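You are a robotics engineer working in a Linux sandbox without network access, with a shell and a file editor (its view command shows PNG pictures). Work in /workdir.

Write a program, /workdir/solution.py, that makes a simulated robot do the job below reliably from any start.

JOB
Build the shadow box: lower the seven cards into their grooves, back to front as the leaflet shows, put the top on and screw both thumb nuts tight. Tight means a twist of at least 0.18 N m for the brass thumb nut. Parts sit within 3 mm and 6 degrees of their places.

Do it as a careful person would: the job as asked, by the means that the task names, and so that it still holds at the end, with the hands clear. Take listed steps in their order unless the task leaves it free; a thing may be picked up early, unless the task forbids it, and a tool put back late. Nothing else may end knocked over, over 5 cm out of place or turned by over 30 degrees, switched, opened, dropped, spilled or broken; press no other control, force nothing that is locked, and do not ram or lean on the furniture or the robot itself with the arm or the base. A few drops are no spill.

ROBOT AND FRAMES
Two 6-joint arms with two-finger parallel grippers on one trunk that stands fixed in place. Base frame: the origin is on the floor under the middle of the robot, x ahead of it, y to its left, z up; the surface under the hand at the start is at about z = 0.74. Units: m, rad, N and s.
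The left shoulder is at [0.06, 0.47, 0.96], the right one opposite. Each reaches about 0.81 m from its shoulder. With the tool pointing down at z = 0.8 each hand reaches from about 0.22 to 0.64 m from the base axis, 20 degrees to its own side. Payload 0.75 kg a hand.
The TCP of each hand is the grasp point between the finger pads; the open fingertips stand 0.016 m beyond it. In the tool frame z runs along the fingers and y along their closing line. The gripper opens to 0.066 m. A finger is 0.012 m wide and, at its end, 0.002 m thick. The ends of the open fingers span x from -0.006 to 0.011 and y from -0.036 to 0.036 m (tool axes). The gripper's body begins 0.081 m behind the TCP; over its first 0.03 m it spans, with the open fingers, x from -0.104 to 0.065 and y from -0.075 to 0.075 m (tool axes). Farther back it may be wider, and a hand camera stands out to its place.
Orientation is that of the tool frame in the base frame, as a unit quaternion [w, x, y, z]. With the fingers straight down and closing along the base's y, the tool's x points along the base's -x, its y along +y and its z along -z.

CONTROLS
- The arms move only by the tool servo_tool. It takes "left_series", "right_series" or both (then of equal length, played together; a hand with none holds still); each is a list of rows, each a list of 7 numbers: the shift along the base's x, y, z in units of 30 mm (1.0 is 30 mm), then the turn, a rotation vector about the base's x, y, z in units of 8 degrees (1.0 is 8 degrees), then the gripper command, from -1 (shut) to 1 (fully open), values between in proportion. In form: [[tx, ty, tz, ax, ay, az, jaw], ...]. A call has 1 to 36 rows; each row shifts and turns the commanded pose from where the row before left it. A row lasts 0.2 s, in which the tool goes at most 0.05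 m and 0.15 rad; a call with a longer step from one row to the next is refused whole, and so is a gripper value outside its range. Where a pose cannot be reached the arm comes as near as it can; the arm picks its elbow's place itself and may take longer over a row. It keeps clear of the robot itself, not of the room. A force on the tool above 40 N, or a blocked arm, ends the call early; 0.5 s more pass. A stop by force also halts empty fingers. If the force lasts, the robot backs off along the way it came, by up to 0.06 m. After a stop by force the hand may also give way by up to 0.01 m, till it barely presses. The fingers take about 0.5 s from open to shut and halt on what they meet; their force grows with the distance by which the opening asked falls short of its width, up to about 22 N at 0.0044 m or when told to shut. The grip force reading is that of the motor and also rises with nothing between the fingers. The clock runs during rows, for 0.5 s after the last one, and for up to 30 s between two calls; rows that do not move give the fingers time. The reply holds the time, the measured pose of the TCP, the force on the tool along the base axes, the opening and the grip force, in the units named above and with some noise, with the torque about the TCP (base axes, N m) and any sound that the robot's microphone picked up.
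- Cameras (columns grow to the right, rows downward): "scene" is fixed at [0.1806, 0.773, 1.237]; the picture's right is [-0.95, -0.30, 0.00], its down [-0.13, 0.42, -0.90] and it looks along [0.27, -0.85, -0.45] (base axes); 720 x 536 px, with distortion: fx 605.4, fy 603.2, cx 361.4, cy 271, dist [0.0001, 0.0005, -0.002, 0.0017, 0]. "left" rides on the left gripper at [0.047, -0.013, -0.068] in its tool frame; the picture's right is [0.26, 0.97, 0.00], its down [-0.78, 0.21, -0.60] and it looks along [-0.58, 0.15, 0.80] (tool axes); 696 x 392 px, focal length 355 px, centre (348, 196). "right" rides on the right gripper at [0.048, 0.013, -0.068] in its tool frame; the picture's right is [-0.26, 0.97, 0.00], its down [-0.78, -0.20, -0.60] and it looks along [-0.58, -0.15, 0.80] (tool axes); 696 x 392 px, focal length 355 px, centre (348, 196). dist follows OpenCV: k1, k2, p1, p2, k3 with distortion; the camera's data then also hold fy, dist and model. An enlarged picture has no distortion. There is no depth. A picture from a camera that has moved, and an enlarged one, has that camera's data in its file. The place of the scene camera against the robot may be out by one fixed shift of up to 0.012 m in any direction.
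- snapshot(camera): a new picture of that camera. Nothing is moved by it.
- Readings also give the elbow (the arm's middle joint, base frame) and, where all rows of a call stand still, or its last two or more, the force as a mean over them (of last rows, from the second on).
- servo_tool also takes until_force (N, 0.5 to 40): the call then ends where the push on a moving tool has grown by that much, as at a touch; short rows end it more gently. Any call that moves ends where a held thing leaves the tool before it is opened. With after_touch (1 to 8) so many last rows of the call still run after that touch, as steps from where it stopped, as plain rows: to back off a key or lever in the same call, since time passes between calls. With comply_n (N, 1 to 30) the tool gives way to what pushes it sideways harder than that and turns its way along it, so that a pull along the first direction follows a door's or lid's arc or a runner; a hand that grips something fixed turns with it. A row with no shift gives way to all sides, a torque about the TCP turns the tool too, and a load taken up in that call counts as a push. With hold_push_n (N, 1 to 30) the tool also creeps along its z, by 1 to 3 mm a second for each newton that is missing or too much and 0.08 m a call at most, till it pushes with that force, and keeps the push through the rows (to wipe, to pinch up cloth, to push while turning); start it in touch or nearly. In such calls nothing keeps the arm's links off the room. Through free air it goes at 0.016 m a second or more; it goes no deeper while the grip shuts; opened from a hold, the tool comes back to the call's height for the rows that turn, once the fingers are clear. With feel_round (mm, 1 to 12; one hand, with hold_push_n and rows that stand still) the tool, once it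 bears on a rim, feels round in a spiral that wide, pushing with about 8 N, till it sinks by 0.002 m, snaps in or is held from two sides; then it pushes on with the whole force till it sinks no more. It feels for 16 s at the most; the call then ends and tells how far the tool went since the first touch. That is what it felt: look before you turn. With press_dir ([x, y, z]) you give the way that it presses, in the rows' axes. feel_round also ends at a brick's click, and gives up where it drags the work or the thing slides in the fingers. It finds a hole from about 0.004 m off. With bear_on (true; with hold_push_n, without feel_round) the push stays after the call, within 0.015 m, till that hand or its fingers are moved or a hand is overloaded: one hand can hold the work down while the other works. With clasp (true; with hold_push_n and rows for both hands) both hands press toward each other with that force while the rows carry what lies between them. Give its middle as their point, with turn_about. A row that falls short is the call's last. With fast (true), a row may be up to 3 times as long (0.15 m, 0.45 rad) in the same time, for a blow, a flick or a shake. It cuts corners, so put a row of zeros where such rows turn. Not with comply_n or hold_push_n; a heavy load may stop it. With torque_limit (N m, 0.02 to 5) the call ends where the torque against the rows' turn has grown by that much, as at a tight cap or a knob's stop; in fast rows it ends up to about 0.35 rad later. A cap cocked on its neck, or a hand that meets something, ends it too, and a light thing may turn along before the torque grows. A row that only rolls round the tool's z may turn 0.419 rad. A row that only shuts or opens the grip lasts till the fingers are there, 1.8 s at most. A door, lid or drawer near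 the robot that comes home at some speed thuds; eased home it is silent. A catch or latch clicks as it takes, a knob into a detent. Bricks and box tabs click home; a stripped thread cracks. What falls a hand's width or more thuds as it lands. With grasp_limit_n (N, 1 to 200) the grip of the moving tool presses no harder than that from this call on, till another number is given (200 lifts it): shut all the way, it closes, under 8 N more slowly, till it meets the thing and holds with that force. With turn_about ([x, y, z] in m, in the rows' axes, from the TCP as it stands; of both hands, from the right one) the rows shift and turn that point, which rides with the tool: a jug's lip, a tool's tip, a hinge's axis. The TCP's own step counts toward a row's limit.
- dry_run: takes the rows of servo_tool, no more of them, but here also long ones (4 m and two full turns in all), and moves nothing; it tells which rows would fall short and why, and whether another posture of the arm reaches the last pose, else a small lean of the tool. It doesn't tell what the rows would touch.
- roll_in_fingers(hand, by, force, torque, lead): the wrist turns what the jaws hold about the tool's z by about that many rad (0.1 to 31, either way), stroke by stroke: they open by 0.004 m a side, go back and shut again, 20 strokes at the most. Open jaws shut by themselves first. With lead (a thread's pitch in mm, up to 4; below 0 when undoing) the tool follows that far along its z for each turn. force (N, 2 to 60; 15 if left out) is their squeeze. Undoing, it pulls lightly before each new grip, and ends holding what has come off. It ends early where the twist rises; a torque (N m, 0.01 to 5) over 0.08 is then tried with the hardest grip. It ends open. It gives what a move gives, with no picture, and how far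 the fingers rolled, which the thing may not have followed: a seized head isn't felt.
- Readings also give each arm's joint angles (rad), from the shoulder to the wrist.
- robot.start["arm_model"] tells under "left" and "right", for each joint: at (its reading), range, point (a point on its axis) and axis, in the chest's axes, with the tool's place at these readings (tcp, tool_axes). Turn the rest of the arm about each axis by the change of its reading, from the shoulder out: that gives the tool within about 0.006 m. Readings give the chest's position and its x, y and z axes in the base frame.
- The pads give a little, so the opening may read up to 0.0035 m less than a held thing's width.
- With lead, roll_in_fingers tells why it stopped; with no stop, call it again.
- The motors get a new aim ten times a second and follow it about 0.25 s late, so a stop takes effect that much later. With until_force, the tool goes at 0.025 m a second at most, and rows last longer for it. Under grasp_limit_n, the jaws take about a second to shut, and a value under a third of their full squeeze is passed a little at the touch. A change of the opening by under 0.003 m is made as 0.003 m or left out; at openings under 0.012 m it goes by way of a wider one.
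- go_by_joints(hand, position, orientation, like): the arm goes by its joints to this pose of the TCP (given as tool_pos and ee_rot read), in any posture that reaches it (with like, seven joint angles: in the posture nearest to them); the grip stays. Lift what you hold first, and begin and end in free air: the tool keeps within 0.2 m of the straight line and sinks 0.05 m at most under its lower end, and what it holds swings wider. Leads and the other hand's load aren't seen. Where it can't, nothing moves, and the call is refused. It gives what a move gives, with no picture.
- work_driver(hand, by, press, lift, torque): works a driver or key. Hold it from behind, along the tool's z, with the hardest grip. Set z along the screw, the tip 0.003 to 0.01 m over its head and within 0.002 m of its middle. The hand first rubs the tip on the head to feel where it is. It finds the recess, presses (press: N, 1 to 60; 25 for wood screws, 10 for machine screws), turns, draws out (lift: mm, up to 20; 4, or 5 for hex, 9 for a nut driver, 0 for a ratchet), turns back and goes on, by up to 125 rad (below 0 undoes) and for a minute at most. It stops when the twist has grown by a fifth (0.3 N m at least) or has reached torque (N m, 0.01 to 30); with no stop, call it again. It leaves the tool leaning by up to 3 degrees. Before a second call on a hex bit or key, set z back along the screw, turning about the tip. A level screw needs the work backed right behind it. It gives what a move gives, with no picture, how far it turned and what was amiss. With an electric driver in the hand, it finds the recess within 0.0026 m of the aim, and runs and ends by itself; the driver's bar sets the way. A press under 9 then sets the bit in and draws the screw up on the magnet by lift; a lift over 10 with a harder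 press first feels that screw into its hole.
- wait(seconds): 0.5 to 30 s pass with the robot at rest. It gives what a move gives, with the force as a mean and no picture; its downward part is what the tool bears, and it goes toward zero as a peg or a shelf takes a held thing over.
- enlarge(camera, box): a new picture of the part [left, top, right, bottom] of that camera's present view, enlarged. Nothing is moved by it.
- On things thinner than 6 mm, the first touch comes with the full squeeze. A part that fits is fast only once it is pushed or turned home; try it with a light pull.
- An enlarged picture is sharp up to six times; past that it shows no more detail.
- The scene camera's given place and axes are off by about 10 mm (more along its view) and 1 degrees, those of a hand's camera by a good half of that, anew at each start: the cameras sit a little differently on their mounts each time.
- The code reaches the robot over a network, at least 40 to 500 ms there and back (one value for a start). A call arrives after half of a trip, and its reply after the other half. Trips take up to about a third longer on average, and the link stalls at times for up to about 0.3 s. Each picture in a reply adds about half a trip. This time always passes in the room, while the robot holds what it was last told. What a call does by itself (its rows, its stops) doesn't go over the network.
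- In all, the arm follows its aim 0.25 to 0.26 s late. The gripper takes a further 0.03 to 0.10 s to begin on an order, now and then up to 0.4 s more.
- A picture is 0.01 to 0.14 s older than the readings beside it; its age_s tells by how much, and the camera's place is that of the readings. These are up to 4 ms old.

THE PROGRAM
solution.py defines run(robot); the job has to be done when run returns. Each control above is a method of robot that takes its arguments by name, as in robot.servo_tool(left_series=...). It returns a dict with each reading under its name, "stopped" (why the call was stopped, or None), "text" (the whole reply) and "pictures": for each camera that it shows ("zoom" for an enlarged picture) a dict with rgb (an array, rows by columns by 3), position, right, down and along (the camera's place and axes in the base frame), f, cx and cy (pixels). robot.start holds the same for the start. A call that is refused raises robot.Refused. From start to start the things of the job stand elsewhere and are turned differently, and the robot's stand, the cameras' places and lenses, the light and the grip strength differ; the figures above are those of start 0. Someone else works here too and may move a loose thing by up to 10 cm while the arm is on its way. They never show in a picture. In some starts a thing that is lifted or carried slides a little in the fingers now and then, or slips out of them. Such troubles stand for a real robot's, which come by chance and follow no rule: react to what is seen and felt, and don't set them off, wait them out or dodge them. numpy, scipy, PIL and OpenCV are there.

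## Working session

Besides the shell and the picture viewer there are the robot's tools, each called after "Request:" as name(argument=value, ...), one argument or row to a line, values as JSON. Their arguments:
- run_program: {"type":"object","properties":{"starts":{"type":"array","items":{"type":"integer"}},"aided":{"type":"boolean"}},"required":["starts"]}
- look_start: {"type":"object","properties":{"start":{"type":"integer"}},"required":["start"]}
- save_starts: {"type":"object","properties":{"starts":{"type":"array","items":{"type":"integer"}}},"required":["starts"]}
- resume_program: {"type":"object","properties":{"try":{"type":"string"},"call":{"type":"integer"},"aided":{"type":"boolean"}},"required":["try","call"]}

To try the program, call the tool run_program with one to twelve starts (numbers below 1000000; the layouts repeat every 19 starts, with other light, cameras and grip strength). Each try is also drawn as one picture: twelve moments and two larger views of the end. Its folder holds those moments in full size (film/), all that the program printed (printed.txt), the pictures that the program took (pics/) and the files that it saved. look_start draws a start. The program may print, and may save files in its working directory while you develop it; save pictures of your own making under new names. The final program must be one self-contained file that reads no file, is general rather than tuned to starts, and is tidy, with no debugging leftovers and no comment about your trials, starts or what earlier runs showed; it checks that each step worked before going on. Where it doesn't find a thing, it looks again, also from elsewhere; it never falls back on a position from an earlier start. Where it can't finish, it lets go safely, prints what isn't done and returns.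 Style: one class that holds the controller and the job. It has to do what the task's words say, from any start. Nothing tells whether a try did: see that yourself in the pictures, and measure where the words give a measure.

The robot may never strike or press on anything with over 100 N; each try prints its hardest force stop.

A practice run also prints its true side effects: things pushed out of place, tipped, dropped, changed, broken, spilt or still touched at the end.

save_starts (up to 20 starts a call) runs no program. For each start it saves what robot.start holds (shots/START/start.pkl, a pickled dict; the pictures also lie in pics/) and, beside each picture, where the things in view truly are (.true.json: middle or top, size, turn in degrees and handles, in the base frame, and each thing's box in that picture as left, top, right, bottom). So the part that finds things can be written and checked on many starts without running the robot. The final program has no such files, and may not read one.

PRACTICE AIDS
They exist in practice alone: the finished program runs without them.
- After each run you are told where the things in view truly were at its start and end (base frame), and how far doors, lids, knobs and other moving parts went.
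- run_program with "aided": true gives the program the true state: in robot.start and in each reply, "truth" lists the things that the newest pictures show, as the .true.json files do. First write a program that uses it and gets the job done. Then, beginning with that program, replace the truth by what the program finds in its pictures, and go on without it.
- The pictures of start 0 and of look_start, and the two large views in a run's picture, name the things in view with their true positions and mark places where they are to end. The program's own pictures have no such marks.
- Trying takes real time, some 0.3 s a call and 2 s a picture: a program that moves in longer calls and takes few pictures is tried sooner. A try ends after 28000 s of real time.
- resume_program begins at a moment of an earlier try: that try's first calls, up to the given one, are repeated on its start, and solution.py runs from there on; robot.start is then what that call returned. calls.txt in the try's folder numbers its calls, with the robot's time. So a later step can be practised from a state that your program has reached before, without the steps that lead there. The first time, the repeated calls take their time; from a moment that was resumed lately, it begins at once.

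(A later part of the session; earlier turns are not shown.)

```bash
cd /workdir && cat src/a_geometry.py src/b_models.py src/c_fit.py
```

```text
"""Build the shadow box: seven cards into their grooves, the top on, both thumb nuts tight.

Every part is found by its colour and then measured by fitting an outline model to the edges in a
hand camera's picture. The arms' joint offsets are calibrated on the frame. While one hand sets a
part in, the other one watches it and the frame together.
"""
import cv2
import numpy as np
from numpy.linalg import inv, norm
from scipy.optimize import least_squares
from scipy.spatial.transform import Rotation

MM = 0.001
DEG = np.pi / 180
SIDE = {"left": 1, "right": -1}
OTHER = {"left": "right", "right": "left"}
DOWN = np.diag([-1.0, 1.0, -1.0])
JOINTS = [0, 1, 3, 4, 5, 6]
OPEN = 0.066
REACH = 0.592
FINGERTIP = np.array([3.8, 0, 16]) * MM

# The cards from back to front, as the leaflet shows them.
CARDS = ["yellow", "pink", "purple", "blue", "teal", "green", "black"]
GROOVES = dict(zip(CARDS, np.linspace(27, -27, 7) * MM))
CARD_HEIGHT, GROOVE_FOOT, WALL_TOP, STUD_TOP, STUD_Y = 84 * MM, 6.4 * MM, 91.4 * MM, 115 * MM, 67 * MM

# Ranges of hue, saturation and brightness, with the tray's floor as white.
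PAINTS = {"yellow": ((37, 60), (0.58, 1), (0.25, 2)), "pink": ((315, 352), (0.22, 0.7), (0.35, 2)),
          "purple": ((252, 290), (0.3, 1), (0.15, 2)), "blue": ((208, 242), (0.42, 1), (0.15, 2)),
          "teal": ((165, 200), (0.4, 1), (0.15, 2)), "green": ((90, 145), (0.33, 1), (0.12, 2)),
          "black": ((0, 360), (0, 0.35), (0, 0.3)), "oak": ((20, 34.5), (0.37, 0.72), (0.15, 1.1)),
          "brass": ((32, 45), (0.7, 1), (0.2, 1.2)), "tray": ((0, 360), (0, 0.14), (0.5, 2))}


class Trouble(Exception):
    """A step could not be done."""


# Poses are 4 x 4 matrices.

def rotmat(vector):
    return cv2.Rodrigues(np.array(vector, float))[0]


def rotvec(matrix):
    return Rotation.from_matrix(matrix).as_rotvec()


def pose(place=(0, 0, 0), axes=np.eye(3)):
    result = np.eye(4)
    result[:3, :3], result[:3, 3] = axes, place
    return result


def shift(x=0, y=0, z=0):
    return pose((x, y, z))


def level(place, yaw):
    return pose(place, rotmat([0, 0, yaw]))


def yaw_of(T):
    return np.arctan2(T[1, 0] - T[0, 1], T[0, 0] + T[1, 1])


def twist(step):
    return pose(step[:3], rotmat(step[3:]))


def untwist(T):
    return np.r_[T[:3, 3], rotvec(T[:3, :3])]


def apply(T, points):
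    return np.asarray(points) @ T[:3, :3].T + T[:3, 3]


def unit(vectors):
    return vectors / np.maximum(norm(vectors, axis=-1, keepdims=True), 1e-12)


def wrap(angle, period=2 * np.pi):
    return (angle + period / 2) % period - period / 2


def tool_pose(place, yaw, lean=(0, 0)):
    """The tool pointing down, turned by yaw and then leant about the x and y axes."""
    return pose(place, rotmat([*lean, 0]) @ rotmat([0, 0, yaw]) @ DOWN)


def tool_angles(T):
    """Yaw and lean of a tool pose."""
    axis = np.cross([0, 0, -1], T[:3, 2])
    lean = unit(axis) * np.arctan2(norm(axis), -T[2, 2])
    return np.r_[yaw_of(rotmat(-lean) @ T[:3, :3] @ DOWN), lean[:2]]


def between(start, end, pace):
    """Poses along the straight way from start to end, one for each row."""
    a, b = (np.r_[T[:3, 3], tool_angles(T)] for T in (start, end))
    turn = abs(b[3] - a[3]) + norm(b[4:] - a[4:])
    count = int(max(norm(b[:3] - a[:3]) / pace, turn / min(0.12, 5 * pace))) + 1
    return [tool_pose(v[:3], v[3], v[4:]) for v in np.linspace(a, b, count + 1)[1:]]


def forward(arm, angles):
    """The tool's pose and its Jacobian."""
    T, axes, points = np.eye(4), [], []
    for axis, point, angle in zip(arm["axes"], arm["points"], angles - arm["zero"]):
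        axes.append(T[:3, :3] @ axis)
        points.append(apply(T, point))
        turn = rotmat(axis * angle)
        T = T @ pose(point - turn @ point, turn)
    T = T @ arm["tool"]
    return T, np.hstack([np.cross(axes, T[:3, 3] - points), axes]).T


def inverse(arm, goal, angles):
    """The joint angles next to the given ones that put the tool at goal."""
    for _ in range(40):
        T, J = forward(arm, angles)
        error = np.r_[goal[:3, 3] - T[:3, 3], rotvec(goal[:3, :3] @ T[:3, :3].T)]
        if np.abs(error).max() < 1e-5:
            break
        step = np.linalg.solve(J.T @ J + 1e-5 * np.eye(6), J.T @ error)
        angles = angles + step / max(1, np.abs(step).max() / 0.3)
    return angles
# A model is a set of convex solids with their edges. Sizes are given in mm.

def loft(low, high, fine=False):
    """The solid between two polygons. The edges of a fine one are fitted only from close by."""
    low, high = np.array(low, float) * MM, np.array(high, float) * MM
    n = len(low)
    k = np.arange(n)
    after = np.roll(k, -1)
    caps = [np.cross(p[1] - p[0], p[2] - p[1]) for p in (low, high)]
    normals = unit(np.vstack([np.cross(low[after] - low, high - low)] + caps))
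    anchors = np.vstack([low, low[0], high[0]])
    corners = np.vstack([low, high])
    normals *= np.sign(((anchors - corners.mean(0)) * normals).sum(1))[:, None]
    return dict(corners=corners, planes=np.c_[normals, (normals * anchors).sum(1)],
                a=np.vstack([low, low, high]), b=np.vstack([high, low[after], high[after]]),
                n1=normals[np.r_[k, k, k]], n2=normals[np.r_[np.roll(k, 1), [n] * n, [n + 1] * n]],
                fine=np.full(3 * n, fine))


def rectangle(x, y, z):
    return [(x[0], y[0], z), (x[1], y[0], z), (x[1], y[1], z), (x[0], y[1], z)]


def block(x, y, z, fine=False):
    return loft(rectangle(x, y, z[0]), rectangle(x, y, z[1]), fine)


def cone(x, y, z, radii, fine=False, sides=16):
    a = np.arange(sides) * 2 * np.pi / sides
    return loft(*[np.c_[x + r * np.cos(a), y + r * np.sin(a), np.full(sides, h)] for r, h in zip(radii, z)], fine)


def model(solids, creases=True):
    result = {key: np.concatenate([s[key] for s in solids]) for key in ("a", "b", "n1", "n2", "fine", "planes")}
    result["crease"] = ((result["n1"] * result["n2"]).sum(1) < 0.8) & creases
    result["hulls"] = [s["corners"] for s in solids]
    result["first"] = np.cumsum([0] + [len(s["planes"]) for s in solids[:-1]])
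    return result


def frame_model():
    """Origin under the middle of the base, x toward the back."""
    inside, rail = (-60, 60), (-39.1, -34.3)
    solids = [block((-47.3, 47), (-82, 82), (0, 6.4)), block((34.6, 38.7), inside, (6.4, 91.2)),
              block(rail, inside, (86.1, 91.2)), block(rail, inside, (6.4, 13.5), True)]
    for s in (1, -1):
        wall = [(60, 6.4), (74, 6.4), (74, 91.4), (62, 91.4), (60, 85)]
        solids += [loft(*[[(x, s * y, z) for y, z in wall] for x in (-39.1, 38.3)]),
                   block(rail, (s * 54.6, s * 60), (13.5, 86.1), True),
                   cone(0, s * 67, (91.4, 111.3), (2.3, 2.3), sides=12),
                   cone(0, s * 67, (111.3, 113), (2.3, 1), True, 12)]
        rib = [(-3, 6.4), (3, 6.4), (3, 85), (1, 91.5), (-1, 91.5), (-3, 85)]
        for middle in np.arange(8) * 9 - 31.5:
            solids.append(loft(*[[(middle + x, s * y, z) for x, z in rib] for y in (54.5, 62)], True))
    return model(solids)


def card_model():
    """Origin in the middle of the lower edge, x through the card."""
    outline = [(-56.8, 0), (56.8, 0), (59, 7), (59, 84), (-59, 84), (-59, 7)]
    return model([loft(*[[(x, y, z) for y, z in outline] for x in (-1.2, 1.2)])], creases=False)


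def finger_model(opening, whole=False):
    """Both fingers in the tool's frame: the outlines of their ends, or all the room that they take."""
    x, y, z = ((-25, 23), (6, 33), -50) if whole else ((-13.9, 16.15), (3.55, 17.15), -20)
    half, solids = opening / MM / 2, []
    for s in (1, -1):
        finger = loft(rectangle((-1.2, 8.8), s * (half + np.array([0.1, 1.75])), 16), rectangle(x, s * (half + np.array(y)), z))
        solids.append({**finger, **{key: finger[key][:8] for key in ("a", "b", "n1", "n2", "fine")}})
    return model(solids, creases=False)


FRAME, CARD = frame_model(), card_model()
TOP = model([block((-43.2, 43.2), (-80, 80), (0, 5.7)), cone(0, 0, (9, 22.2), (10.7, 10.7), True)]
            + [cone(0, y, (4.7, 5.7), (3.25, 3.25), True, 12) for y in (-67, 67)])
NUT = model([cone(0, 0, (3.8, 13), (12.85, 12.85), sides=24), cone(0, 0, (12, 13), (2.8, 2.8), True, 12)])
# Fitting models to pictures. T is the pose of the model in the camera's frame.

def project(pic, points):
    return pic["f"] * points[..., :2] / np.maximum(points[..., 2:], 1e-3) + [pic["cx"], pic["cy"]]


def hidden(shape, eye, points, margin):
    """Which of the points the shape, grown by margin, hides from the eye."""
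    normals, distance = shape["planes"][:, :3], shape["planes"][:, 3] + margin
    slope = (eye - points) @ normals.T
    t = (distance - points @ normals.T) / np.where(np.abs(slope) < 1e-12, 1e-12, slope)
    enter = np.maximum.reduceat(np.where(slope < 0, t, 0), shape["first"], axis=1)
    leave = np.minimum.reduceat(np.where(slope >= 0, t, 1), shape["first"], axis=1)
    return (np.maximum(enter, 0) < np.minimum(leave, 1)).any(1)


def edge_points(pic, shape, T, spacing, fine=True, blockers=()):
    """Points on the edges in view, with their pixels and the edges' outward normals in the picture."""
    eye = inv(T)[:3, 3]
    a, b = shape["a"], shape["b"]
    front1, front2 = (((eye - a) * shape[n]).sum(1) > 0 for n in ("n1", "n2"))
    edges = np.flatnonzero(((front1 != front2) | (front1 & shape["crease"])) & (fine | ~shape["fine"]))
    along = project(pic, apply(T, b[edges])) - project(pic, apply(T, a[edges]))
    length = norm(along, axis=1)
    count = np.clip(np.round(length / spacing), length > 2, 150).astype(int)
    owner = np.repeat(np.arange(len(edges)), count)
    t = (np.arange(len(owner)) - (np.cumsum(count) - count)[owner] + 0.5) / count[owner]
    points = a[edges][owner] + t[:, None] * (b - a)[edges][owner]
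    seen = apply(T, points)
    pixels = project(pic, seen)
    size = np.array(pic["clear"].shape[::-1])
    keep = (seen[:, 2] > 0.02) & ((pixels > 4) & (pixels < size - 4)).all(1)
    keep[keep] = pic["clear"][tuple(pixels[keep, ::-1].astype(int).T)]
    keep[keep] = ~hidden(shape, eye, points[keep], -0.25 * MM)
    for other, place in blockers:
        back = inv(place)
        keep[keep] = ~hidden(other, back[:3, 3], apply(back, seen[keep]), 0.5 * MM)
    normals = (unit(along)[:, ::-1] * [-1, 1])[owner]
    outward = project(pic, apply(T, points + MM * (shape["n1"] + shape["n2"])[edges][owner])) - pixels
    normals[(normals * outward).sum(1) < 0] *= -1
    return points[keep], pixels[keep], normals[keep]


def sample(image, pixels):
    return cv2.remap(image, np.float32(pixels), None, cv2.INTER_LINEAR, borderMode=cv2.BORDER_REPLICATE)


def nearby_edges(pic, pixels, normals, reach):
    """Offsets and strengths of the three strongest edges along each normal; with paint, only where it ends."""
    steps = np.arange(-reach - 2, reach + 2.01, 0.5)
    profile = 0
    for aside in (-2, 0, 2):
        at = (pixels + aside * normals[:, ::-1] * [1, -1])[:, None] + steps[:, None] * normals[:, None]
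        profile += sample(pic["tone"], at) / 3
    slope = np.sqrt(((profile[:, 2:] - profile[:, :-2]) ** 2).mean(2))
    middle = slope[:, 1:-1]
    contrast = middle / (profile[:, 2:-2].mean(2) + 25)
    peaks = np.where((middle > slope[:, :-2]) & (middle >= slope[:, 2:]) & (contrast > 0.012), contrast, 0)
    if "paint" in pic:
        inner, outer = (sample(pic["paint"], pixels[:, None] + (steps[2:-2, None] + d) * normals[:, None]) for d in (-2.5, 2.5))
        peaks *= inner - outer > 0.3
    k = np.argsort(-peaks, axis=1)[:, :3]
    strength = np.take_along_axis(peaks, k, 1)
    strength[strength < 0.25 * strength[:, :1]] = 0
    a, b, c = (np.take_along_axis(slope, k + i, 1) for i in range(3))
    offsets = steps[k + 2] + 0.25 * (a - c) / np.minimum(a - 2 * b + c, -1e-9)
    return np.where(strength > 0, offsets, 1e3), strength


def refine(pic, shape, T, spread, blockers=(), reaches=(8, 5, 3, 2)):
    """Pull the model onto the nearest edges; spread is how far it may shift and turn in its own axes.

    Returns the pose, the share of its edges that were found, and the fit's information matrix.
    """
    start, prior = inv(T), np.diag(np.array(spread, float) ** -2)
    for reach in reaches:
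        points, pixels, normals = edge_points(pic, shape, T, 6, reach < 4, blockers)
        if len(points) < 10:
            return T, 0, prior
        offsets, strength = nearby_edges(pic, pixels, normals, reach)
        targets = (pixels * normals).sum(1)[:, None] + offsets
        for width in np.linspace(reach, max(reach / 2, 1.3), 4):
            seen = apply(T, points)
            misses = targets - (project(pic, seen) * normals).sum(1)[:, None]
            weights = np.minimum(strength / 0.05, 1) * np.maximum(1 - (misses / width) ** 2, 0) ** 2
            best = np.arange(len(points)), weights.argmax(1)
            miss, weight = misses[best], weights[best]
            depth = seen[:, 2:]
            pull = pic["f"] / depth * np.c_[normals, -(normals * seen[:, :2] / depth).sum(1)] @ T[:3, :3]
            J = np.c_[pull, np.cross(points, pull)] / width
            information = J.T @ (J * weight[:, None]) + prior
            T = T @ twist(np.linalg.solve(information, J.T @ (weight * miss) / width - prior @ untwist(start @ T)))
    return T, weight.mean(), information


def edge_maps(pic, cell=3):
    """For twelve directions, a coarse map of how well the picture's edges agree with it."""
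    if "maps" not in pic:
        tone = pic["paint"] if "paint" in pic else np.log(pic["tone"] + 25)
        gx, gy = (np.atleast_3d(cv2.Sobel(tone, cv2.CV_32F, *d, scale=1 / 8)) for d in ((1, 0), (0, 1)))
        xx, yy, xy = (cv2.blur(v.mean(2), (3, 3)) for v in (gx * gx, gy * gy, gx * gy))
        size = np.hypot(xx - yy, 2 * xy) + 1e-9
        strong = np.minimum(np.sqrt(size) / 0.03, 1)
        pic["maps"] = []
        for angle in np.arange(12, dtype=np.float32) * np.float32(np.pi / 6):
            agree = strong * np.maximum(((xx - yy) * np.cos(angle) + 2 * xy * np.sin(angle)) / size, 0) ** 4
            agree = cv2.GaussianBlur(cv2.dilate(agree, np.ones((cell + 1, cell + 1))), (0, 0), cell / 2)[::cell, ::cell]
            pic["maps"].append(agree - 0.6 * cv2.GaussianBlur(agree, (0, 0), 6))
    return pic["maps"]


def fit(pic, shape, guesses, radius, spread, blockers=(), slide=False, reaches=(8, 5, 3, 2), cell=3):
    """Move each guess over the picture by up to radius pixels and refine the likeliest ones.

    A guess is moved by turning it about the camera or, with slide, by shifting it.
    """
    n = int(radius / cell) + 1
    maps = [np.pad(m, n + 1) for m in edge_maps(pic, cell)]
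    found = []
    for T in guesses:
        points, pixels, normals = edge_points(pic, shape, T, 3 * cell, False, blockers)
        if len(points) < 10:
            continue
        directions = np.round(np.arctan2(normals[:, 1], normals[:, 0]) / np.pi * 12).astype(int) % 12
        cells = np.round(pixels / cell).astype(int) + 1
        votes = sum(maps[d][v:v + 2 * n + 1, u:u + 2 * n + 1] for (u, v), d in zip(cells, directions))
        move = (np.array(np.unravel_index(votes.argmax(), votes.shape))[::-1] - n) * cell
        ray = np.r_[pixels.mean(0) - [pic["cx"], pic["cy"]], pic["f"]]
        if slide:
            moved = shift(*move / pic["f"] / np.mean(1 / apply(T, points)[:, 2]))
        else:
            moved = pose(axes=rotmat(np.cross(unit(ray), unit(ray + [*move, 0]))))
        found.append((votes.max() / len(points), moved @ T))
    found.sort(key=lambda item: -item[0])
    fits = [refine(pic, shape, T, spread, blockers, reaches) for _, T in found[:4]]
    return max(fits, key=lambda item: item[1], default=(None, 0, None))


def soften(image):
    return cv2.GaussianBlur(np.float32(image), (0, 0), 0.8)


def variant(pic, **changes):
    return {**{key: value for key, value in pic.items() if key != "maps"}, **changes}


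def painted(pic, colour):
    """The picture with a map of where it has that colour."""
    low, high = np.float32(PAINTS[colour]).T.copy()
    hsv = cv2.cvtColor(pic["tone"] / pic["white"], cv2.COLOR_RGB2HSV)
    return variant(pic, paint=soften((cv2.inRange(hsv, low, high) > 0) & pic["clear"]))


def silhouette(pic, shape, T, grow=0):
    mask = np.zeros(pic["rgb"].shape[:2], np.uint8)
    for hull in shape["hulls"]:
        corners = apply(T, hull)
        if corners[:, 2].min() > 0.002:
            cv2.fillConvexPoly(mask, cv2.convexHull(np.int32(project(pic, corners) * 8)), 1, shift=3)
    return cv2.dilate(mask, np.ones((2 * grow + 1, 2 * grow + 1))) > 0
```

```bash
cd /workdir && cat src/e_robot.py src/f_find.py
```

```text
class ShadowBox:
    """The controller of both arms and the job."""

    def __init__(self, robot):
        self.robot = robot
        self.state = robot.start
        self.arms, self.mounts, self.eyes, self.offsets, self.jaws, self.whites = {}, {}, {}, {}, {}, {}
        chest = pose(self.state["chest position"], Rotation.from_matrix(np.transpose(self.state["chest axes"])).as_matrix())
        for hand in SIDE:
            given = self.state["arm_model"][hand]
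            axes = Rotation.from_matrix(np.transpose(given["tool_axes"])).as_matrix()
            self.arms[hand] = dict(zero=np.array(given["at"])[JOINTS], tool=chest @ pose(given["tcp"], axes),
                                   axes=unit(np.array(given["axis"])[JOINTS]) @ chest[:3, :3].T,
                                   points=apply(chest, np.array(given["point"])[JOINTS]))
            self.mounts[hand] = inv(self.reading(hand)) @ self.stated_camera(self.state["pictures"][hand])
            self.eyes[hand] = self.mounts[hand]
            self.offsets[hand] = np.zeros(6)
            self.jaws[hand] = OPEN
        self.lenses = self.state["pictures"]
        self.floor = 0.745
        self.frame = None
        self.places = {}
        self.fitted = []

    # The arms

    def call(self, name, **arguments):
        reply = getattr(self.robot, name)(**arguments)
        if "left_tool_pos" in reply:
            self.state = reply
        return reply

    def reading(self, hand):
        w, x, y, z = self.state[hand + "_ee_rot"]
        return pose(self.state[hand + "_tool_pos"], Rotation.from_quat([x, y, z, w]).as_matrix())

    def angles(self, hand):
        """The joint readings, sharpened by the tool's reading."""
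        return inverse(self.arms[hand], self.reading(hand), np.array(self.state[hand + "_joint angles"])[JOINTS])

    def tool(self, hand):
        """Where the tool truly is."""
        return forward(self.arms[hand], self.angles(hand) + self.offsets[hand])[0]

    def stretch(self, hand, T):
        """The distance from the shoulder to the wrist with the tool at T."""
        arm = self.arms[hand]
        return norm(apply(T @ inv(arm["tool"]), arm["points"][4]) - arm["points"][1])

    def row(self, hand, step=np.zeros(6)):
        return [*(step[:3] / 0.03).tolist(), *(step[3:] / (8 * DEG)).tolist(), 2 * self.jaws[hand] / OPEN - 1]

    def move(self, hand, *goals, pace=0.03, jaw=None, **options):
        """Go straight through the goals; each joint's friction is overcome by leading it."""
        arm, offsets = self.arms[hand], self.offsets[hand]
        if jaw is not None:
            self.jaws[hand] = jaw
        path = [self.tool(hand)]
        for goal in goals:
            path += between(path[-1], goal, pace)
        angles, lead = self.angles(hand), 0.0
        aims = [angles]
        for T in path[1:] + path[-1:]:
            before, angles = angles, inverse(arm, T, angles + offsets) - offsets
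            stiction = np.array([2.5, 7 + 31 * self.stretch(hand, T), 6, 2, 4, 2.5]) / 1000
            lead = np.clip(lead + np.clip(20 * (angles - before), -stiction, stiction), -stiction, stiction)
            aims.append(angles + lead)
        aims = [forward(arm, aim)[0] for aim in aims + [angles]]
        rows = [self.row(hand, np.r_[b[:3, 3] - a[:3, 3], rotvec(b[:3, :3] @ a[:3, :3].T)]) for a, b in zip(aims, aims[1:])]
        for first in range(0, len(rows), 36):
            stopped = self.call("servo_tool", **{hand + "_series": rows[first:first + 36]}, **options)["stopped"]
            if stopped:
                return stopped
        return None

    def miss(self, hand, goal):
        """How far the tool is from the goal: the distance, and the angle."""
        error = untwist(inv(goal) @ self.tool(hand))
        return norm(error[:3]), norm(error[3:])

    def settle(self, hand, goal, within=1.2 * MM, tries=4):
        for _ in range(tries):
            distance, angle = self.miss(hand, goal)
            if distance < within and angle < 8 * within:
                break
            self.move(hand, goal, pace=0.015)

    def grip(self, hand, opening, rows=3, **options):
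        self.jaws[hand] = opening
        self.call("servo_tool", **{hand + "_series": [self.row(hand)] * rows}, **options)
        return self.state[hand + "_opening"]

    # The cameras

    @staticmethod
    def stated_camera(picture):
        axes = np.transpose([picture[key] for key in ("right", "down", "along")])
        return pose(picture["position"], Rotation.from_matrix(axes).as_matrix())

    def viewpoint(self, hand, target, azimuth, dip, distance):
        """The tool pose from which the hand's camera looks at the target."""
        eye = self.mounts[hand]
        along = np.array([np.cos(azimuth) * np.cos(dip), np.sin(azimuth) * np.cos(dip), -np.sin(dip)])
        across = np.array([-np.sin(azimuth), np.cos(azimuth), 0])
        own_along = eye[:3, 2]
        own_across = unit(np.array([0, 1, 0]) - own_along * own_along[1])
        axes = np.transpose([along, across, np.cross(along, across)]) @ [own_along, own_across, np.cross(own_along, own_across)]
        return pose(target - distance * along - axes @ eye[:3, 3], axes)

    def look(self, hand, target=None, zoom=1):
        """A picture by the hand's camera, enlarged round the target if one is given."""
        if target is None:
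            given = self.call("snapshot", camera=hand)["pictures"][hand]
            turned = np.eye(4)
        else:
            whole = self.lenses[hand]
            size = np.array(whole["rgb"].shape[1::-1])
            half = size / zoom / 2
            middle = project(whole, apply(inv(self.tool(hand) @ self.eyes[hand]), target))
            middle = np.clip(middle, half, size - half)
            box = [int(v) for v in np.round(np.r_[middle - half, middle + half])]
            given = self.call("enlarge", camera=hand, box=box)["pictures"]["zoom"]
            turned = pose(axes=(inv(self.reading(hand) @ self.mounts[hand]) @ self.stated_camera(given))[:3, :3])
        pic = {key: given[key] for key in ("rgb", "f", "cx", "cy")}
        pic.update(hand=hand, angles=self.angles(hand), opening=self.state[hand + "_opening"], turned=turned)
        return self.develop(pic)

    def develop(self, pic):
        hand = pic["hand"]
        fingers = finger_model(pic["opening"], whole=True)
        pic["clear"] = ~silhouette(pic, fingers, inv(self.eyes[hand] @ pic["turned"]), 3)
        pic["tone"] = soften(pic["rgb"])
        if hand not in self.whites:
            colours = pic["tone"][pic["clear"]]
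            bright = colours.max(1)
            grey = (bright > 0.6 * np.percentile(bright, 90)) & (np.ptp(colours, axis=1) < 0.2 * bright)
            self.whites[hand] = np.median(colours[grey] if grey.sum() > 100 else colours, axis=0)
        pic["white"] = self.whites[hand]
        return pic

    def camera(self, pic):
        hand = pic["hand"]
        return forward(self.arms[hand], pic["angles"] + self.offsets[hand])[0] @ self.eyes[hand] @ pic["turned"]

    def view(self, hand, target, azimuth, dip, distance, zoom=1):
        """Go and look at the target; the azimuth counts toward the other hand's side."""
        self.travel(hand, self.reachable(hand, self.viewpoint(hand, target, -SIDE[hand] * azimuth * DEG, dip * DEG, distance)))
        return self.look(hand, target if zoom > 1 else None, zoom)

    def reachable(self, hand, T):
        """T, drawn in toward the shoulder as far as needed."""
        inward = unit((self.arms[hand]["points"][1] - T[:3, 3]) * [1, 1, 0])
        while self.stretch(hand, T) > REACH and T[0, 3] > 0.1:
            T = pose(2 * MM * inward) @ T
        return T

    def travel(self, hand, goal):
        self.move(hand, goal)
    # Finding things

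    def find_eye(self, pic):
        """The camera's place on its hand, from the outlines of the open fingers."""
        hand = pic["hand"]
        bright = pic["rgb"].max(2, keepdims=True).repeat(3, 2)
        whole = variant(pic, clear=np.ones_like(pic["clear"]))
        fingers, spread = finger_model(pic["opening"]), [0.01] * 3 + [0.006] * 3
        guesses = [shift(x, y, z) @ inv(self.mounts[hand] @ pic["turned"]) for z in np.linspace(-0.016, 0.016, 9)
                   for x in np.linspace(-0.012, 0.012, 5) for y in np.linspace(-0.012, 0.012, 5)]
        T, _, _ = fit(variant(whole, tone=soften(np.clip(bright, 50, 125))), fingers, guesses, 21, spread,
                      slide=True, reaches=(10, 8, 5, 4))
        T, quality, _ = refine(variant(whole, tone=soften(bright)), fingers, T, spread, reaches=(3, 2))
        return quality, inv(pic["turned"] @ T)

    def on_plane(self, pic, pixel, height):
        """The point at that height over the tray's floor that the pixel shows."""
        camera = self.camera(pic)
        ray = camera[:3, :3] @ [pixel[0] - pic["cx"], pixel[1] - pic["cy"], pic["f"]]
        return camera[:3, 3] + ray * (self.floor + height - camera[2, 3]) / min(ray[2], -1e-6)

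    def patches(self, pic, height, least):
        """Where the picture's paint lies on the table in patches of at least that area, largest first."""
        joined = cv2.morphologyEx(np.uint8(pic["paint"] > 0.5), cv2.MORPH_CLOSE, np.ones((5, 5)))
        _, _, stats, middles = cv2.connectedComponentsWithStats(joined)
        found = []
        for area, pixel in zip(stats[1:, cv2.CC_STAT_AREA], middles[1:]):
            if area > 20:
                point = self.on_plane(pic, pixel, height)
                area *= (norm(point - self.camera(pic)[:3, 3]) / pic["f"]) ** 2
                if area > least and 0.15 < point[0] < 0.78 and abs(point[1]) < 0.65:
                    found.append((area, point - [0, 0, height]))
        return [point for _, point in sorted(found, key=lambda item: -item[0])[:4]]

    def fit_standing(self, pic, shape, guesses, within, spread, blockers=()):
        """Fit a thing that stands at the guesses' height, up to within from them. Returns its pose and the quality."""
        camera = self.camera(pic)
        back = inv(camera)
        middle = (shape["a"].max(0) + shape["a"].min(0)) / 2
        for radius in (within, 0.006):
            radius *= pic["f"] / norm(apply(back @ guesses[0], middle))
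            T, quality, _ = fit(pic, shape, [back @ guess for guess in guesses], min(radius, 150), spread, blockers)
            if T is None:
                return None, 0
            found = camera @ T
            height = guesses[0][2, 3] + middle[2] - self.floor
            guesses = [level(self.on_plane(pic, project(pic, apply(T, middle)), height) - middle, yaw_of(found))]
        return found, quality * self.share_in_view(pic, shape, T)

    @staticmethod
    def share_in_view(pic, shape, T):
        wide = variant(pic, cx=pic["cx"] + 500, cy=pic["cy"] + 500, clear=np.pad(np.ones_like(pic["clear"]), 500, "edge"))
        return len(edge_points(pic, shape, T, 6, False)[0]) / max(len(edge_points(wide, shape, T, 6, False)[0]), 1)

    def spot_frame(self, pic):
        """The frame's pose in the camera's frame and the quality, with nothing known of its place."""
        best = (None, 0)
        for point in self.patches(painted(pic, "oak"), 0.05, 0.005):
            guesses = []
            for yaw in np.arange(-30, 31, 10) * DEG:
                T = inv(self.camera(pic)) @ level(point, yaw)
                middle = apply(T, [0, 0, 0.05])
                guesses += [pose(middle * farther, rotmat(unit(middle) * roll * DEG)) @ T
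                            for roll in (-4, 0, 4) for farther in np.linspace(-0.12, 0.12, 7)]
            T, quality, _ = fit(pic, FRAME, guesses, 0.08 * pic["f"], [0.02] * 3 + [0.1] * 3)
            if quality > best[1] and self.share_in_view(pic, FRAME, T) > 0.6:
                best = (T, quality)
        return best

    def sight_frame(self, pic, blockers=()):
        """The frame's pose in the camera's frame and the quality, sought first where it was last seen."""
        expected = inv(self.camera(pic)) @ self.frame
        blockers = list(blockers) + [(shape, expected @ place) for shape, place in self.fitted]
        middle = apply(expected, [0, 0, 0.05])
        for radius, changes in ((0.03, [(0, 0)]), (0.08, [(f, r) for f in np.linspace(-0.06, 0.06, 7) for r in (-3, 0, 3)])):
            guesses = [pose(middle * farther, rotmat(unit(middle) * roll * DEG)) @ expected for farther, roll in changes]
            T, quality, _ = fit(pic, FRAME, guesses, radius * pic["f"], [0.02] * 3 + [0.1] * 3, blockers)
            if quality > 0.6:
                break
        return (T, quality) if quality > 0.5 else self.spot_frame(pic)

    def spot_card(self, pic, colour):
        pic = painted(pic, colour)
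        spread = [0.01, 0.01, 0.002, 0.005, 0.02, 0.05]
        found = [self.fit_standing(pic, CARD, [level(point, yaw) for yaw in np.arange(-12, 13, 6) * DEG], 0.05, spread)
                 for point in self.patches(pic, 0.04, 0.0005)]
        return max(found, key=lambda item: item[1], default=(None, 0))

    def calibrate(self, sightings):
        """Fit the joint offsets, the cameras' places and the frame's pose to all sightings of the frame."""
        corners = np.array([[x, y, z] for x in (-0.039, 0.039) for y in (-0.074, 0.074) for z in (0, WALL_TOP)])
        first = self.camera(sightings[0][0]) @ sightings[0][1]
        start = np.r_[first[:2, 3], self.floor, yaw_of(first), np.zeros(24)]
        spread = np.r_[1, 1, 0.005, 1, ([0.012, 0.007, 0.012, 0.035, 0.035, 0.045] + [0.0005] * 3 + [0.003] * 3) * 2]
        eyes = dict(self.eyes)

        def adopt(values):
            self.frame, self.floor = level(values[:3], values[3]), values[2]
            for hand, own in zip(SIDE, values[4:].reshape(2, 12)):
                self.offsets[hand], self.eyes[hand] = own[:6], eyes[hand] @ twist(own[6:])

        def misses(values):
            adopt(values)
            apart = [(project(pic, apply(inv(self.camera(pic)) @ self.frame, corners)) - project(pic, apply(T, corners))) / pic["f"]
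                     for pic, T in sightings]
            return np.r_[np.ravel(apart) / 0.002, (values - start) / spread]

        result = least_squares(misses, start, x_scale=0.01, loss="soft_l1")
        adopt(result.x)
        return norm(result.fun[:-len(start)].reshape(len(sightings), -1), axis=1) / 4

    def survey(self):
        """Look over the table, find the frame and calibrate the arms on it."""
        pics = []
        for aside, azimuth, dip in ((0.26, 0, 55), (0.0, 30, 50)):
            pics += [self.view(hand, np.array([0.47, -0.02 + SIDE[hand] * aside, 0.77]), azimuth, dip, 0.38) for hand in SIDE]
        for hand in SIDE:
            quality, self.eyes[hand] = max((self.find_eye(pic) for pic in pics if pic["hand"] == hand), key=lambda item: item[0])
            self.note("eye", hand, quality)
        pics = [self.develop(pic) for pic in pics]
        sightings = []
        for pic in pics[2:]:
            T, quality = self.spot_frame(pic)
            self.note("frame", quality)
            if quality > 0.5:
                sightings.append((pic, T))
        self.calibrate(sightings)
        for hand in SIDE:
            for azimuth, dip, distance in ((10, 40, 0.28), (65, 30, 0.28)):
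                pic = self.view(hand, apply(self.frame, [0, 0, 0.055]), azimuth, dip, distance, 1.3)
                T, quality = self.sight_frame(pic)
                self.note("frame", quality)
                if quality > 0.5:
                    sightings.append((pic, T))
                pics.append(pic)
        self.note("calibrated", self.calibrate(sightings), self.frame[:3, 3] / MM, yaw_of(self.frame) / DEG)
        for colour in CARDS:
            self.places[colour], quality = max((self.spot_card(pic, colour) for pic in pics[:4]), key=lambda item: item[1])
            self.note(colour, quality, self.places[colour][:3, 3] / MM, rotvec(self.places[colour][:3, :3]) / DEG)
        for hand in SIDE:
            own = [colour for colour in CARDS if SIDE[hand] * (self.places[colour] - self.frame)[1, 3] > 0]
            middle = np.mean([self.places[colour][:3, 3] for colour in own], axis=0) + [0, 0, 0.05]
            pic = self.view(hand, middle, 8, 52, 0.33)
            for colour in own:
                self.places[colour], quality = self.spot_card(pic, colour)
                self.note(colour, quality, self.places[colour][:3, 3] / MM, rotvec(self.places[colour][:3, :3]) / DEG)

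    def note(self, *words):
        pass
```

```bash
cd /workdir && cat src/h_cards.py src/i_top.py src/j_nuts.py; cat dev/harness.py dev/tools.py dev/build.py
```

```text
    # The cards

    @staticmethod
    def pinch(hand, point, yaw, lean):
        """The tool pose that closes along the x axis of that yaw on the point, leaning toward its own side."""
        axes = rotmat([0, 0, yaw]) @ tool_pose((0, 0, 0), SIDE[hand] * 90 * DEG, (-SIDE[hand] * lean, 0))[:3, :3]
        return pose(point - axes @ FINGERTIP, axes)

    def least_lean(self, hand, points, yaw):
        for lean in np.arange(24, 47, 2) * DEG:
            if all(self.stretch(hand, self.pinch(hand, point, yaw, lean)) < REACH for point in points):
                break
        return lean

    def watch(self, hand, height=0.115):
        """Bring the hand to where it sees the frame and what is held over it."""
        self.travel(hand, self.viewpoint(hand, apply(self.frame, [0, 0, height]), -SIDE[hand] * 58 * DEG, 28 * DEG, 0.28))

    def see_with_frame(self, hand, blockers=()):
        """A picture by the other hand, in which the frame is measured anew."""
        watcher = OTHER[hand]
        pic = self.look(watcher, apply(self.frame, [0, 0, 0.125]), 1.2)
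        back = inv(self.camera(pic))
        fingers = finger_model(self.state[hand + "_opening"], whole=True)
        pic["clear"] = pic["clear"] & ~silhouette(pic, fingers, back @ self.tool(hand), 3)
        T, quality = self.sight_frame(pic, [(shape, back @ place) for shape, place in blockers])
        self.note("frame", quality, None if T is None else untwist(inv(self.frame) @ inv(back) @ T) * [1e3, 1e3, 1e3, 57, 57, 57])
        if quality < 0.5:
            raise Trouble("the frame is not in sight")
        self.frame = inv(back) @ T
        return pic

    def take_card(self, hand, colour):
        """Lift the card out of its holder. Returns its pose in the tool's frame."""
        depth = 8 * MM
        card = self.places[colour]
        over_groove = apply(self.frame, [GROOVES[colour], 0, STUD_TOP + CARD_HEIGHT])
        lean = self.least_lean(hand, [apply(card, [0, 0, CARD_HEIGHT + 0.02]), over_groove], yaw_of(card))
        top = apply(card, [0, 0, CARD_HEIGHT])
        self.travel(hand, self.reachable(hand, self.pinch(hand, top + [0, 0, 0.06], yaw_of(card), lean)))
        self.move(hand, self.reachable(hand, self.pinch(hand, top + [0, 0, 0.04], yaw_of(card), lean)))
        pic = painted(self.look(hand), colour)
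        guesses = [level(card[:3, 3], yaw_of(card) + turn) for turn in np.arange(-12, 13, 3) * DEG]
        seen, quality = self.fit_standing(pic, CARD, guesses, 0.015, [0.01, 0.01, 0.001, 0.003, 0.02, 0.05])
        self.note(colour, quality, (apply(seen, [0, 0, CARD_HEIGHT]) - top) / MM, rotvec(seen[:3, :3]) / DEG)
        card = level(card[:3, 3], yaw_of(seen)) @ shift(-apply(inv(seen), top)[0])
        grip = self.pinch(hand, apply(card, [0, 0, CARD_HEIGHT - depth]), yaw_of(card), lean)
        self.move(hand, shift(z=0.02) @ grip, jaw=0.024)
        self.settle(hand, shift(z=0.02) @ grip, 2.5 * MM)
        self.move(hand, grip, pace=0.012)
        self.settle(hand, grip, 1.5 * MM)
        self.grip(hand, 0, 1)
        held = inv(self.tool(hand)) @ card
        self.move(hand, shift(z=0.025) @ self.tool(hand), pace=0.012)
        return held

    def measure_card(self, hand, colour, held):
        """Find the frame and the held card in the other hand's picture. Returns the card's pose in the tool's frame."""
        pic = self.see_with_frame(hand, [(CARD, self.tool(hand) @ held)])
        back = inv(self.camera(pic))
        tool, blockers = back @ self.tool(hand), [(FRAME, back @ self.frame)]
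        pic, grip = painted(pic, colour), shift(z=CARD_HEIGHT)
        slid = [shift(y=y) @ grip @ twist([0, 0, 0, roll * DEG, 0, 0]) @ inv(grip)
                for y in np.linspace(-0.02, 0.02, 5) for roll in range(-24, 25, 4)]
        for changes in ([np.eye(4)], slid):
            T, quality, _ = fit(pic, CARD, [tool @ held @ c for c in changes], 0.05 * pic["f"], [0.01] * 3 + [0.1] * 3, blockers)
            if quality > 0.7:
                break
        self.note(colour, quality, None if T is None else untwist(shift(-GROOVES[colour]) @ inv(back @ self.frame) @ T) * [1e3, 1e3, 1e3, 57, 57, 57],
                  "moved", None if T is None else untwist(inv(tool @ held) @ T) * [1e3, 1e3, 1e3, 57, 57, 57])
        if quality < 0.5:
            raise Trouble("the card is not in sight")
        # The picture is least sure of the distance, which the pinch tells as well.
        tip = apply(tool, FINGERTIP)
        return inv(tool) @ pose(tip * 0.5 * apply(inv(T), tip)[0] / (tip @ T[:3, 0])) @ T

    def insert_card(self, colour):
        hand = "left" if self.places[colour][1, 3] > self.frame[1, 3] else "right"
        self.watch(OTHER[hand])
        held = self.take_card(hand, colour)

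        def holding_at(height):
            return self.frame @ shift(GROOVES[colour], 0, height) @ inv(held)

        def lower_corners():
            card = shift(-GROOVES[colour]) @ inv(self.frame) @ self.tool(hand) @ held
            return apply(card, [[0, 0.059, 0], [0, -0.059, 0]]) - [[0, 0.059, 0], [0, -0.059, 0]]

        high = holding_at(STUD_TOP + 0.012)
        self.move(hand, self.reachable(hand, shift(z=high[2, 3] - self.tool(hand)[2, 3]) @ self.tool(hand)))
        self.move(hand, high)
        for _ in range(4):
            held = self.measure_card(hand, colour, held)
            self.settle(hand, holding_at(STUD_TOP + 0.006), 3 * MM)
            for _ in range(6):
                self.move(hand, holding_at(WALL_TOP + 0.005), pace=0.012)
                if (np.abs(lower_corners()[:, :2]) < [1.2 * MM, 2 * MM]).all():
                    break
            self.move(hand, holding_at(WALL_TOP - 0.016), pace=0.008)
            held = self.measure_card(hand, colour, held)
            if (np.abs(lower_corners()) < [3.5 * MM, 6 * MM, WALL_TOP - 0.007]).all():
                break
            self.move(hand, shift(z=0.035) @ self.tool(hand), pace=0.012)
        else:
            raise Trouble("the card does not enter its groove")
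        self.move(hand, holding_at(GROOVE_FOOT + 0.012), pace=0.012)
        self.note("down", lower_corners().ravel() / MM)
        self.grip(hand, 0.014, 2)
        self.move(hand, self.reachable(hand, shift(z=0.05) @ self.tool(hand)), pace=0.02)
        self.fitted.append((CARD, shift(GROOVES[colour], 0, GROOVE_FOOT)))
        self.jaws[hand] = OPEN
    # The top

    def strain(self, hand, T):
        """How awkward it is for the arm to have its tool at T."""
        yaw, *lean = tool_angles(T)
        return (max(self.stretch(hand, T) - 0.56, 0) / 0.02) ** 4 + ((SIDE[hand] * yaw / DEG - 20) / 80) ** 4 + (norm(lean) / DEG / 30) ** 2

    def round_grip(self, hand, point, place, goals, leans=(0, 10, 20, 30)):
        """The grip on a round part that suits its place and one of its goals best. Returns the part's pose in the tool's frame, and that goal."""
        choices = []
        for lean in leans:
            for yaw in range(0, 360, 15):
                axes = rotmat([0, 0, yaw * DEG]) @ tool_pose((0, 0, 0), 0, (0, -lean * DEG))[:3, :3]
                grip = pose(point - axes @ FINGERTIP, axes)
                choices += [(self.strain(hand, place @ grip) + self.strain(hand, goal @ grip), inv(grip), goal) for goal in goals]
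        return min(choices, key=lambda choice: choice[0])[1:]

    def spot_top(self, pic):
        best, back = (None, 0), inv(self.camera(pic))
        for point in self.patches(painted(pic, "oak"), 0.015, 0.004):
            guesses = [back @ level(point + [0, 0, 0.009], yaw) for yaw in np.arange(0, 180, 6) * DEG]
            T, quality, _ = fit(pic, TOP, guesses, 0.1 * pic["f"], [0.02] * 3 + [0.1] * 3, reaches=(12, 8, 5, 3, 2))
            if T is not None and quality * self.share_in_view(pic, TOP, T) > best[1]:
                best = (inv(back) @ T, quality * self.share_in_view(pic, TOP, T))
        return best

    def measure_top(self, hand, held):
        pic = self.see_with_frame(hand, [(TOP, self.tool(hand) @ held)])
        tool = inv(self.camera(pic)) @ self.tool(hand)
        turned = [twist([0, 0, 0, x * DEG, y * DEG, z * DEG]) for x in (-6, 0, 6) for y in (-6, 0, 6) for z in (-6, 0, 6)]
        for changes in ([np.eye(4)], turned):
            T, quality, _ = fit(pic, TOP, [tool @ held @ c for c in changes], 0.04 * pic["f"], [0.01] * 3 + [0.1] * 3)
            if quality > 0.7:
                break
        self.note("top", quality, untwist(inv(self.frame) @ self.camera(pic) @ T) * [1e3, 1e3, 1e3, 57, 57, 57],
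                  "moved", untwist(inv(tool @ held) @ T) * [1e3, 1e3, 1e3, 57, 57, 57])
        if quality < 0.5:
            raise Trouble("the top is not in sight")
        return inv(tool) @ T

    def put_top_on(self):
        hand = "left" if self.places["top"][1, 3] > self.frame[1, 3] else "right"
        self.watch(OTHER[hand])
        top, quality = self.spot_top(self.view(hand, self.places["top"][:3, 3], 0, 65, 0.28, 1.2))
        self.note("top", quality, untwist(top) * [1e3, 1e3, 1e3, 57, 57, 57])
        ends = [self.frame @ level([0, 0, STUD_TOP], turn) for turn in (0, np.pi)]
        held, end = self.round_grip(hand, [0, 0, 10.5 * MM], top, ends)
        turn = inv(ends[0]) @ end
        grip = top @ inv(held)
        self.move(hand, self.reachable(hand, shift(z=0.05) @ grip), jaw=0.05)
        self.settle(hand, shift(z=0.025) @ grip, 2.5 * MM)
        self.move(hand, grip, pace=0.012)
        self.settle(hand, grip, 1.5 * MM)
        self.note("grip", self.grip(hand, 0, 1))
        held = inv(self.tool(hand)) @ top

        def holding_at(height):
            return self.frame @ shift(z=height) @ turn @ inv(held)

        def holes():
            studs = np.array([[0, STUD_Y, 0], [0, -STUD_Y, 0]])
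            return apply(inv(self.frame) @ self.tool(hand) @ held @ turn, studs) - studs

        high = holding_at(STUD_TOP + 0.025)
        self.move(hand, shift(z=0.03) @ self.tool(hand), pace=0.012)
        self.move(hand, self.reachable(hand, shift(z=high[2, 3] - self.tool(hand)[2, 3]) @ self.tool(hand)))
        self.move(hand, high)
        for _ in range(5):
            held = self.measure_top(hand, held)
            self.move(hand, holding_at(STUD_TOP + 0.006), pace=0.012)
            held = self.measure_top(hand, held)
            for _ in range(8):
                self.move(hand, holding_at(STUD_TOP + 0.003), pace=0.012)
                self.note("holes", holes().ravel() / MM)
                if (norm(holes()[:, :2], axis=1) < 1.2 * MM).all():
                    break
            self.move(hand, holding_at(STUD_TOP - 0.011), pace=0.006)
            held = self.measure_top(hand, held)
            if (holes()[:, 2] < STUD_TOP - 0.006).all():
                break
            self.move(hand, shift(z=0.025) @ self.tool(hand), pace=0.012)
        else:
            raise Trouble("the top does not go onto the studs")
        self.move(hand, holding_at(WALL_TOP), pace=0.008)
        self.grip(hand, 0.04, 2)
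        self.move(hand, self.reachable(hand, shift(z=0.05) @ self.tool(hand)), pace=0.02)
        self.measure_top(hand, inv(self.tool(hand)) @ self.frame @ shift(z=WALL_TOP))
        self.fitted.append((TOP, shift(z=WALL_TOP)))
        self.jaws[hand] = OPEN
    # The nuts

    def spot_nuts(self, pic, height=0):
        brass = painted(pic, "brass")
        found = [self.fit_standing(pic, NUT, [level(point + [0, 0, height], 0)], 0.01, [0.01, 0.01, 0.001, 0.003, 0.003, 0.01])
                 for point in self.patches(brass, height + 0.01, 0.0002)]
        return [(nut, quality) for nut, quality in found if quality > 0.3]

    def measure_nut(self, hand, held):
        pic = self.look(hand, apply(self.tool(hand) @ held, [0, 0, 0.01]), 1.6)
        eye = self.eyes[hand] @ pic["turned"]
        T, quality, _ = fit(pic, NUT, [inv(eye) @ held], 0.06 * pic["f"], [0.01, 0.01, 0.01, 0.03, 0.03, 0.001])
        self.note("nut", quality, untwist(inv(held) @ eye @ T) * [1e3, 1e3, 1e3, 57, 57, 57], (eye @ T)[:3, 3] / MM)
        return eye @ T

    def take_nut(self, hand, nut, yaw):
        grip = tool_pose(nut[:3, 3] + [0, 0, 0.021], yaw)
        self.travel(hand, shift(z=0.11) @ grip)
        self.move(hand, shift(z=0.04) @ grip)
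        found = self.spot_nuts(self.look(hand, nut[:3, 3], 1.6))
        self.note("nuts", [(T[:3, 3] / MM, q) for T, q in found])
        nut = min((T for T, _ in found), key=lambda T: norm((T - nut)[:2, 3]))
        grip = tool_pose(nut[:3, 3] + [0, 0, 0.021], yaw)
        self.move(hand, shift(z=0.012) @ grip, jaw=0.042, pace=0.012)
        self.move(hand, grip, pace=0.012)
        self.settle(hand, grip, 1 * MM, 8)
        self.note("grip", self.grip(hand, 0, 1))
        held = inv(self.tool(hand)) @ nut
        self.move(hand, shift(z=0.03) @ self.tool(hand), pace=0.012)
        return self.measure_nut(hand, held)
import sys,pickle,time,traceback,numpy as np
sys.path.insert(0,'/workdir/dev')
import job
from job import *
np.set_printoptions(precision=2,suppress=True,linewidth=200)
class Dev(ShadowBox):
    def __init__(s,robot):
        s.ncall=0; s.pics=[]; s.out=open('log.txt','w'); s.t0=time.time(); s.tag=''; s.moves=[]
        super().__init__(robot)
    def say(s,*a):
        print('%3d %5.1f'%(s.ncall,s.state['time_s']),*a,file=s.out,flush=True)
    def note(s,*a): s.say(*[round(float(x),3) if isinstance(x,(float,np.floating)) else x for x in a])
    def call(s,name,**k):
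        r=super().call(name,**k); s.ncall+=1
        if name not in('servo_tool','snapshot','enlarge','wait') or r['stopped']:
            s.say('  ',name,'STOP' if r['stopped'] else '',r['stopped'],[l for l in r['text'].split('\n') if not l.startswith(('left_','right_','chest','time_s','truth','left joints','right joints'))])
        return r
    def move(s,hand,*goals,**k):
        q0=s.angles(hand); r=super().move(hand,*goals,**k); T=s.tool(hand); g=goals[-1]
        q1=s.angles(hand); qg=inverse(s.arms[hand],g,q1+s.offsets[hand])-s.offsets[hand]
        s.moves.append((hand,q0,qg,q1))
        s.say('  mv',hand,np.round(g[:3,3]*1e3),np.round(tool_angles(g)/DEG),'err',np.round((T[:3,3]-g[:3,3])*1e3,1),'%.1fdeg'%(s.miss(hand,g)[1]/DEG),'st %.3f'%s.stretch(hand,g),'F',s.state[hand+'_contact_force'],'op',s.state[hand+'_opening'])
        return r
    def look(s,hand,*a,**k):
        p=super().look(hand,*a,**k)
        s.pics.append({**{k:p[k] for k in ('f','cx','cy','hand','angles','opening','turned')},'png':cv2.imencode('.png',p['rgb'])[1],'tag':s.tag,'call':s.ncall,'truth':s.state.get('truth'),'both':{h:(s.angles(h),s.state[h+'_opening']) for h in SIDE}})
        return p
    def dump(s,name='log.pkl'):
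        d={k:v for k,v in s.__dict__.items() if k not in('robot','out')}
        if name!='log.pkl': d['pics']=[]
        d['start']=s.__dict__.get('start') or s.robot.start
        pickle.dump(d,open(name,'wb')); s.say('DUMP',name)
def restore(f):
    d=pickle.load(open(f,'rb')); s=Dev.__new__(Dev); s.__dict__.update(d); s.out=sys.stdout
    s.robot=type('R',(),{'start':d['start']})
    for p in s.pics: p['rgb']=cv2.imdecode(p['png'],1)
    return s

def resume(robot,f):
    s=restore(f); s.robot=robot; s.state=robot.start; s.out=open('log.txt','w'); s.pics=[]
    return s
import sys; sys.path.insert(0,'/workdir/dev')
from harness import *
import glob
from PIL import Image
def draw(pic,items,k=1,step=3):
    im=cv2.resize(pic['rgb'],None,fx=k,fy=k,interpolation=cv2.INTER_CUBIC)
    p={**pic,'clear':np.ones(pic['rgb'].shape[:2],bool),'tone':pic['rgb']}
    for (m,T),col in zip(items,[(0,255,0),(255,0,255),(0,255,255),(255,0,0)]*4):
        if T is None: continue
        _,px,_=edge_points(p,m,T,step/k)
        for u in (px+0.5)*k-0.5: im[int(round(u[1])),int(round(u[0]))]=col
    return im
def save(ims,cols=2,out='/workdir/pics/a.png',scale=1):
    h=max(i.shape[0] for i in ims); w=max(i.shape[1] for i in ims)
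    W=np.zeros((h*((len(ims)+cols-1)//cols),w*min(cols,len(ims)),3),np.uint8)
    for k,i in enumerate(ims):
        if i.ndim==2: i=np.repeat(i[...,None],3,2)
        W[h*(k//cols):h*(k//cols)+i.shape[0],w*(k%cols):w*(k%cols)+i.shape[1]]=i
    if scale!=1: W=cv2.resize(W,None,fx=scale,fy=scale,interpolation=cv2.INTER_AREA)
    Image.fromarray(W).save(out)
def truth(s,name):
    for T in [p['truth'] for p in s.pics[::-1]]+[s.start.get('truth')]:
        f=[t for t in T or [] if name in t['name']]
        if f: return f
    return []
def sil(pic,m,T):
    mask=np.zeros(pic['rgb'].shape[:2],np.uint8)
    for V in m['hulls']:
        C=apply(T,V)
        cv2.fillConvexPoly(mask,cv2.convexHull(np.int32(project(pic,C)*8)),1,shift=3)
    return mask
import glob
src='\n\n'.join(open(f).read() for f in sorted(glob.glob('/workdir/src/[a-z]_*.py')))
import re
src=re.sub(r'\n{3,}(    (?:def |# |@))',r'\n\n\1',src)
open('/workdir/dev/job.py','w').write(src)
```

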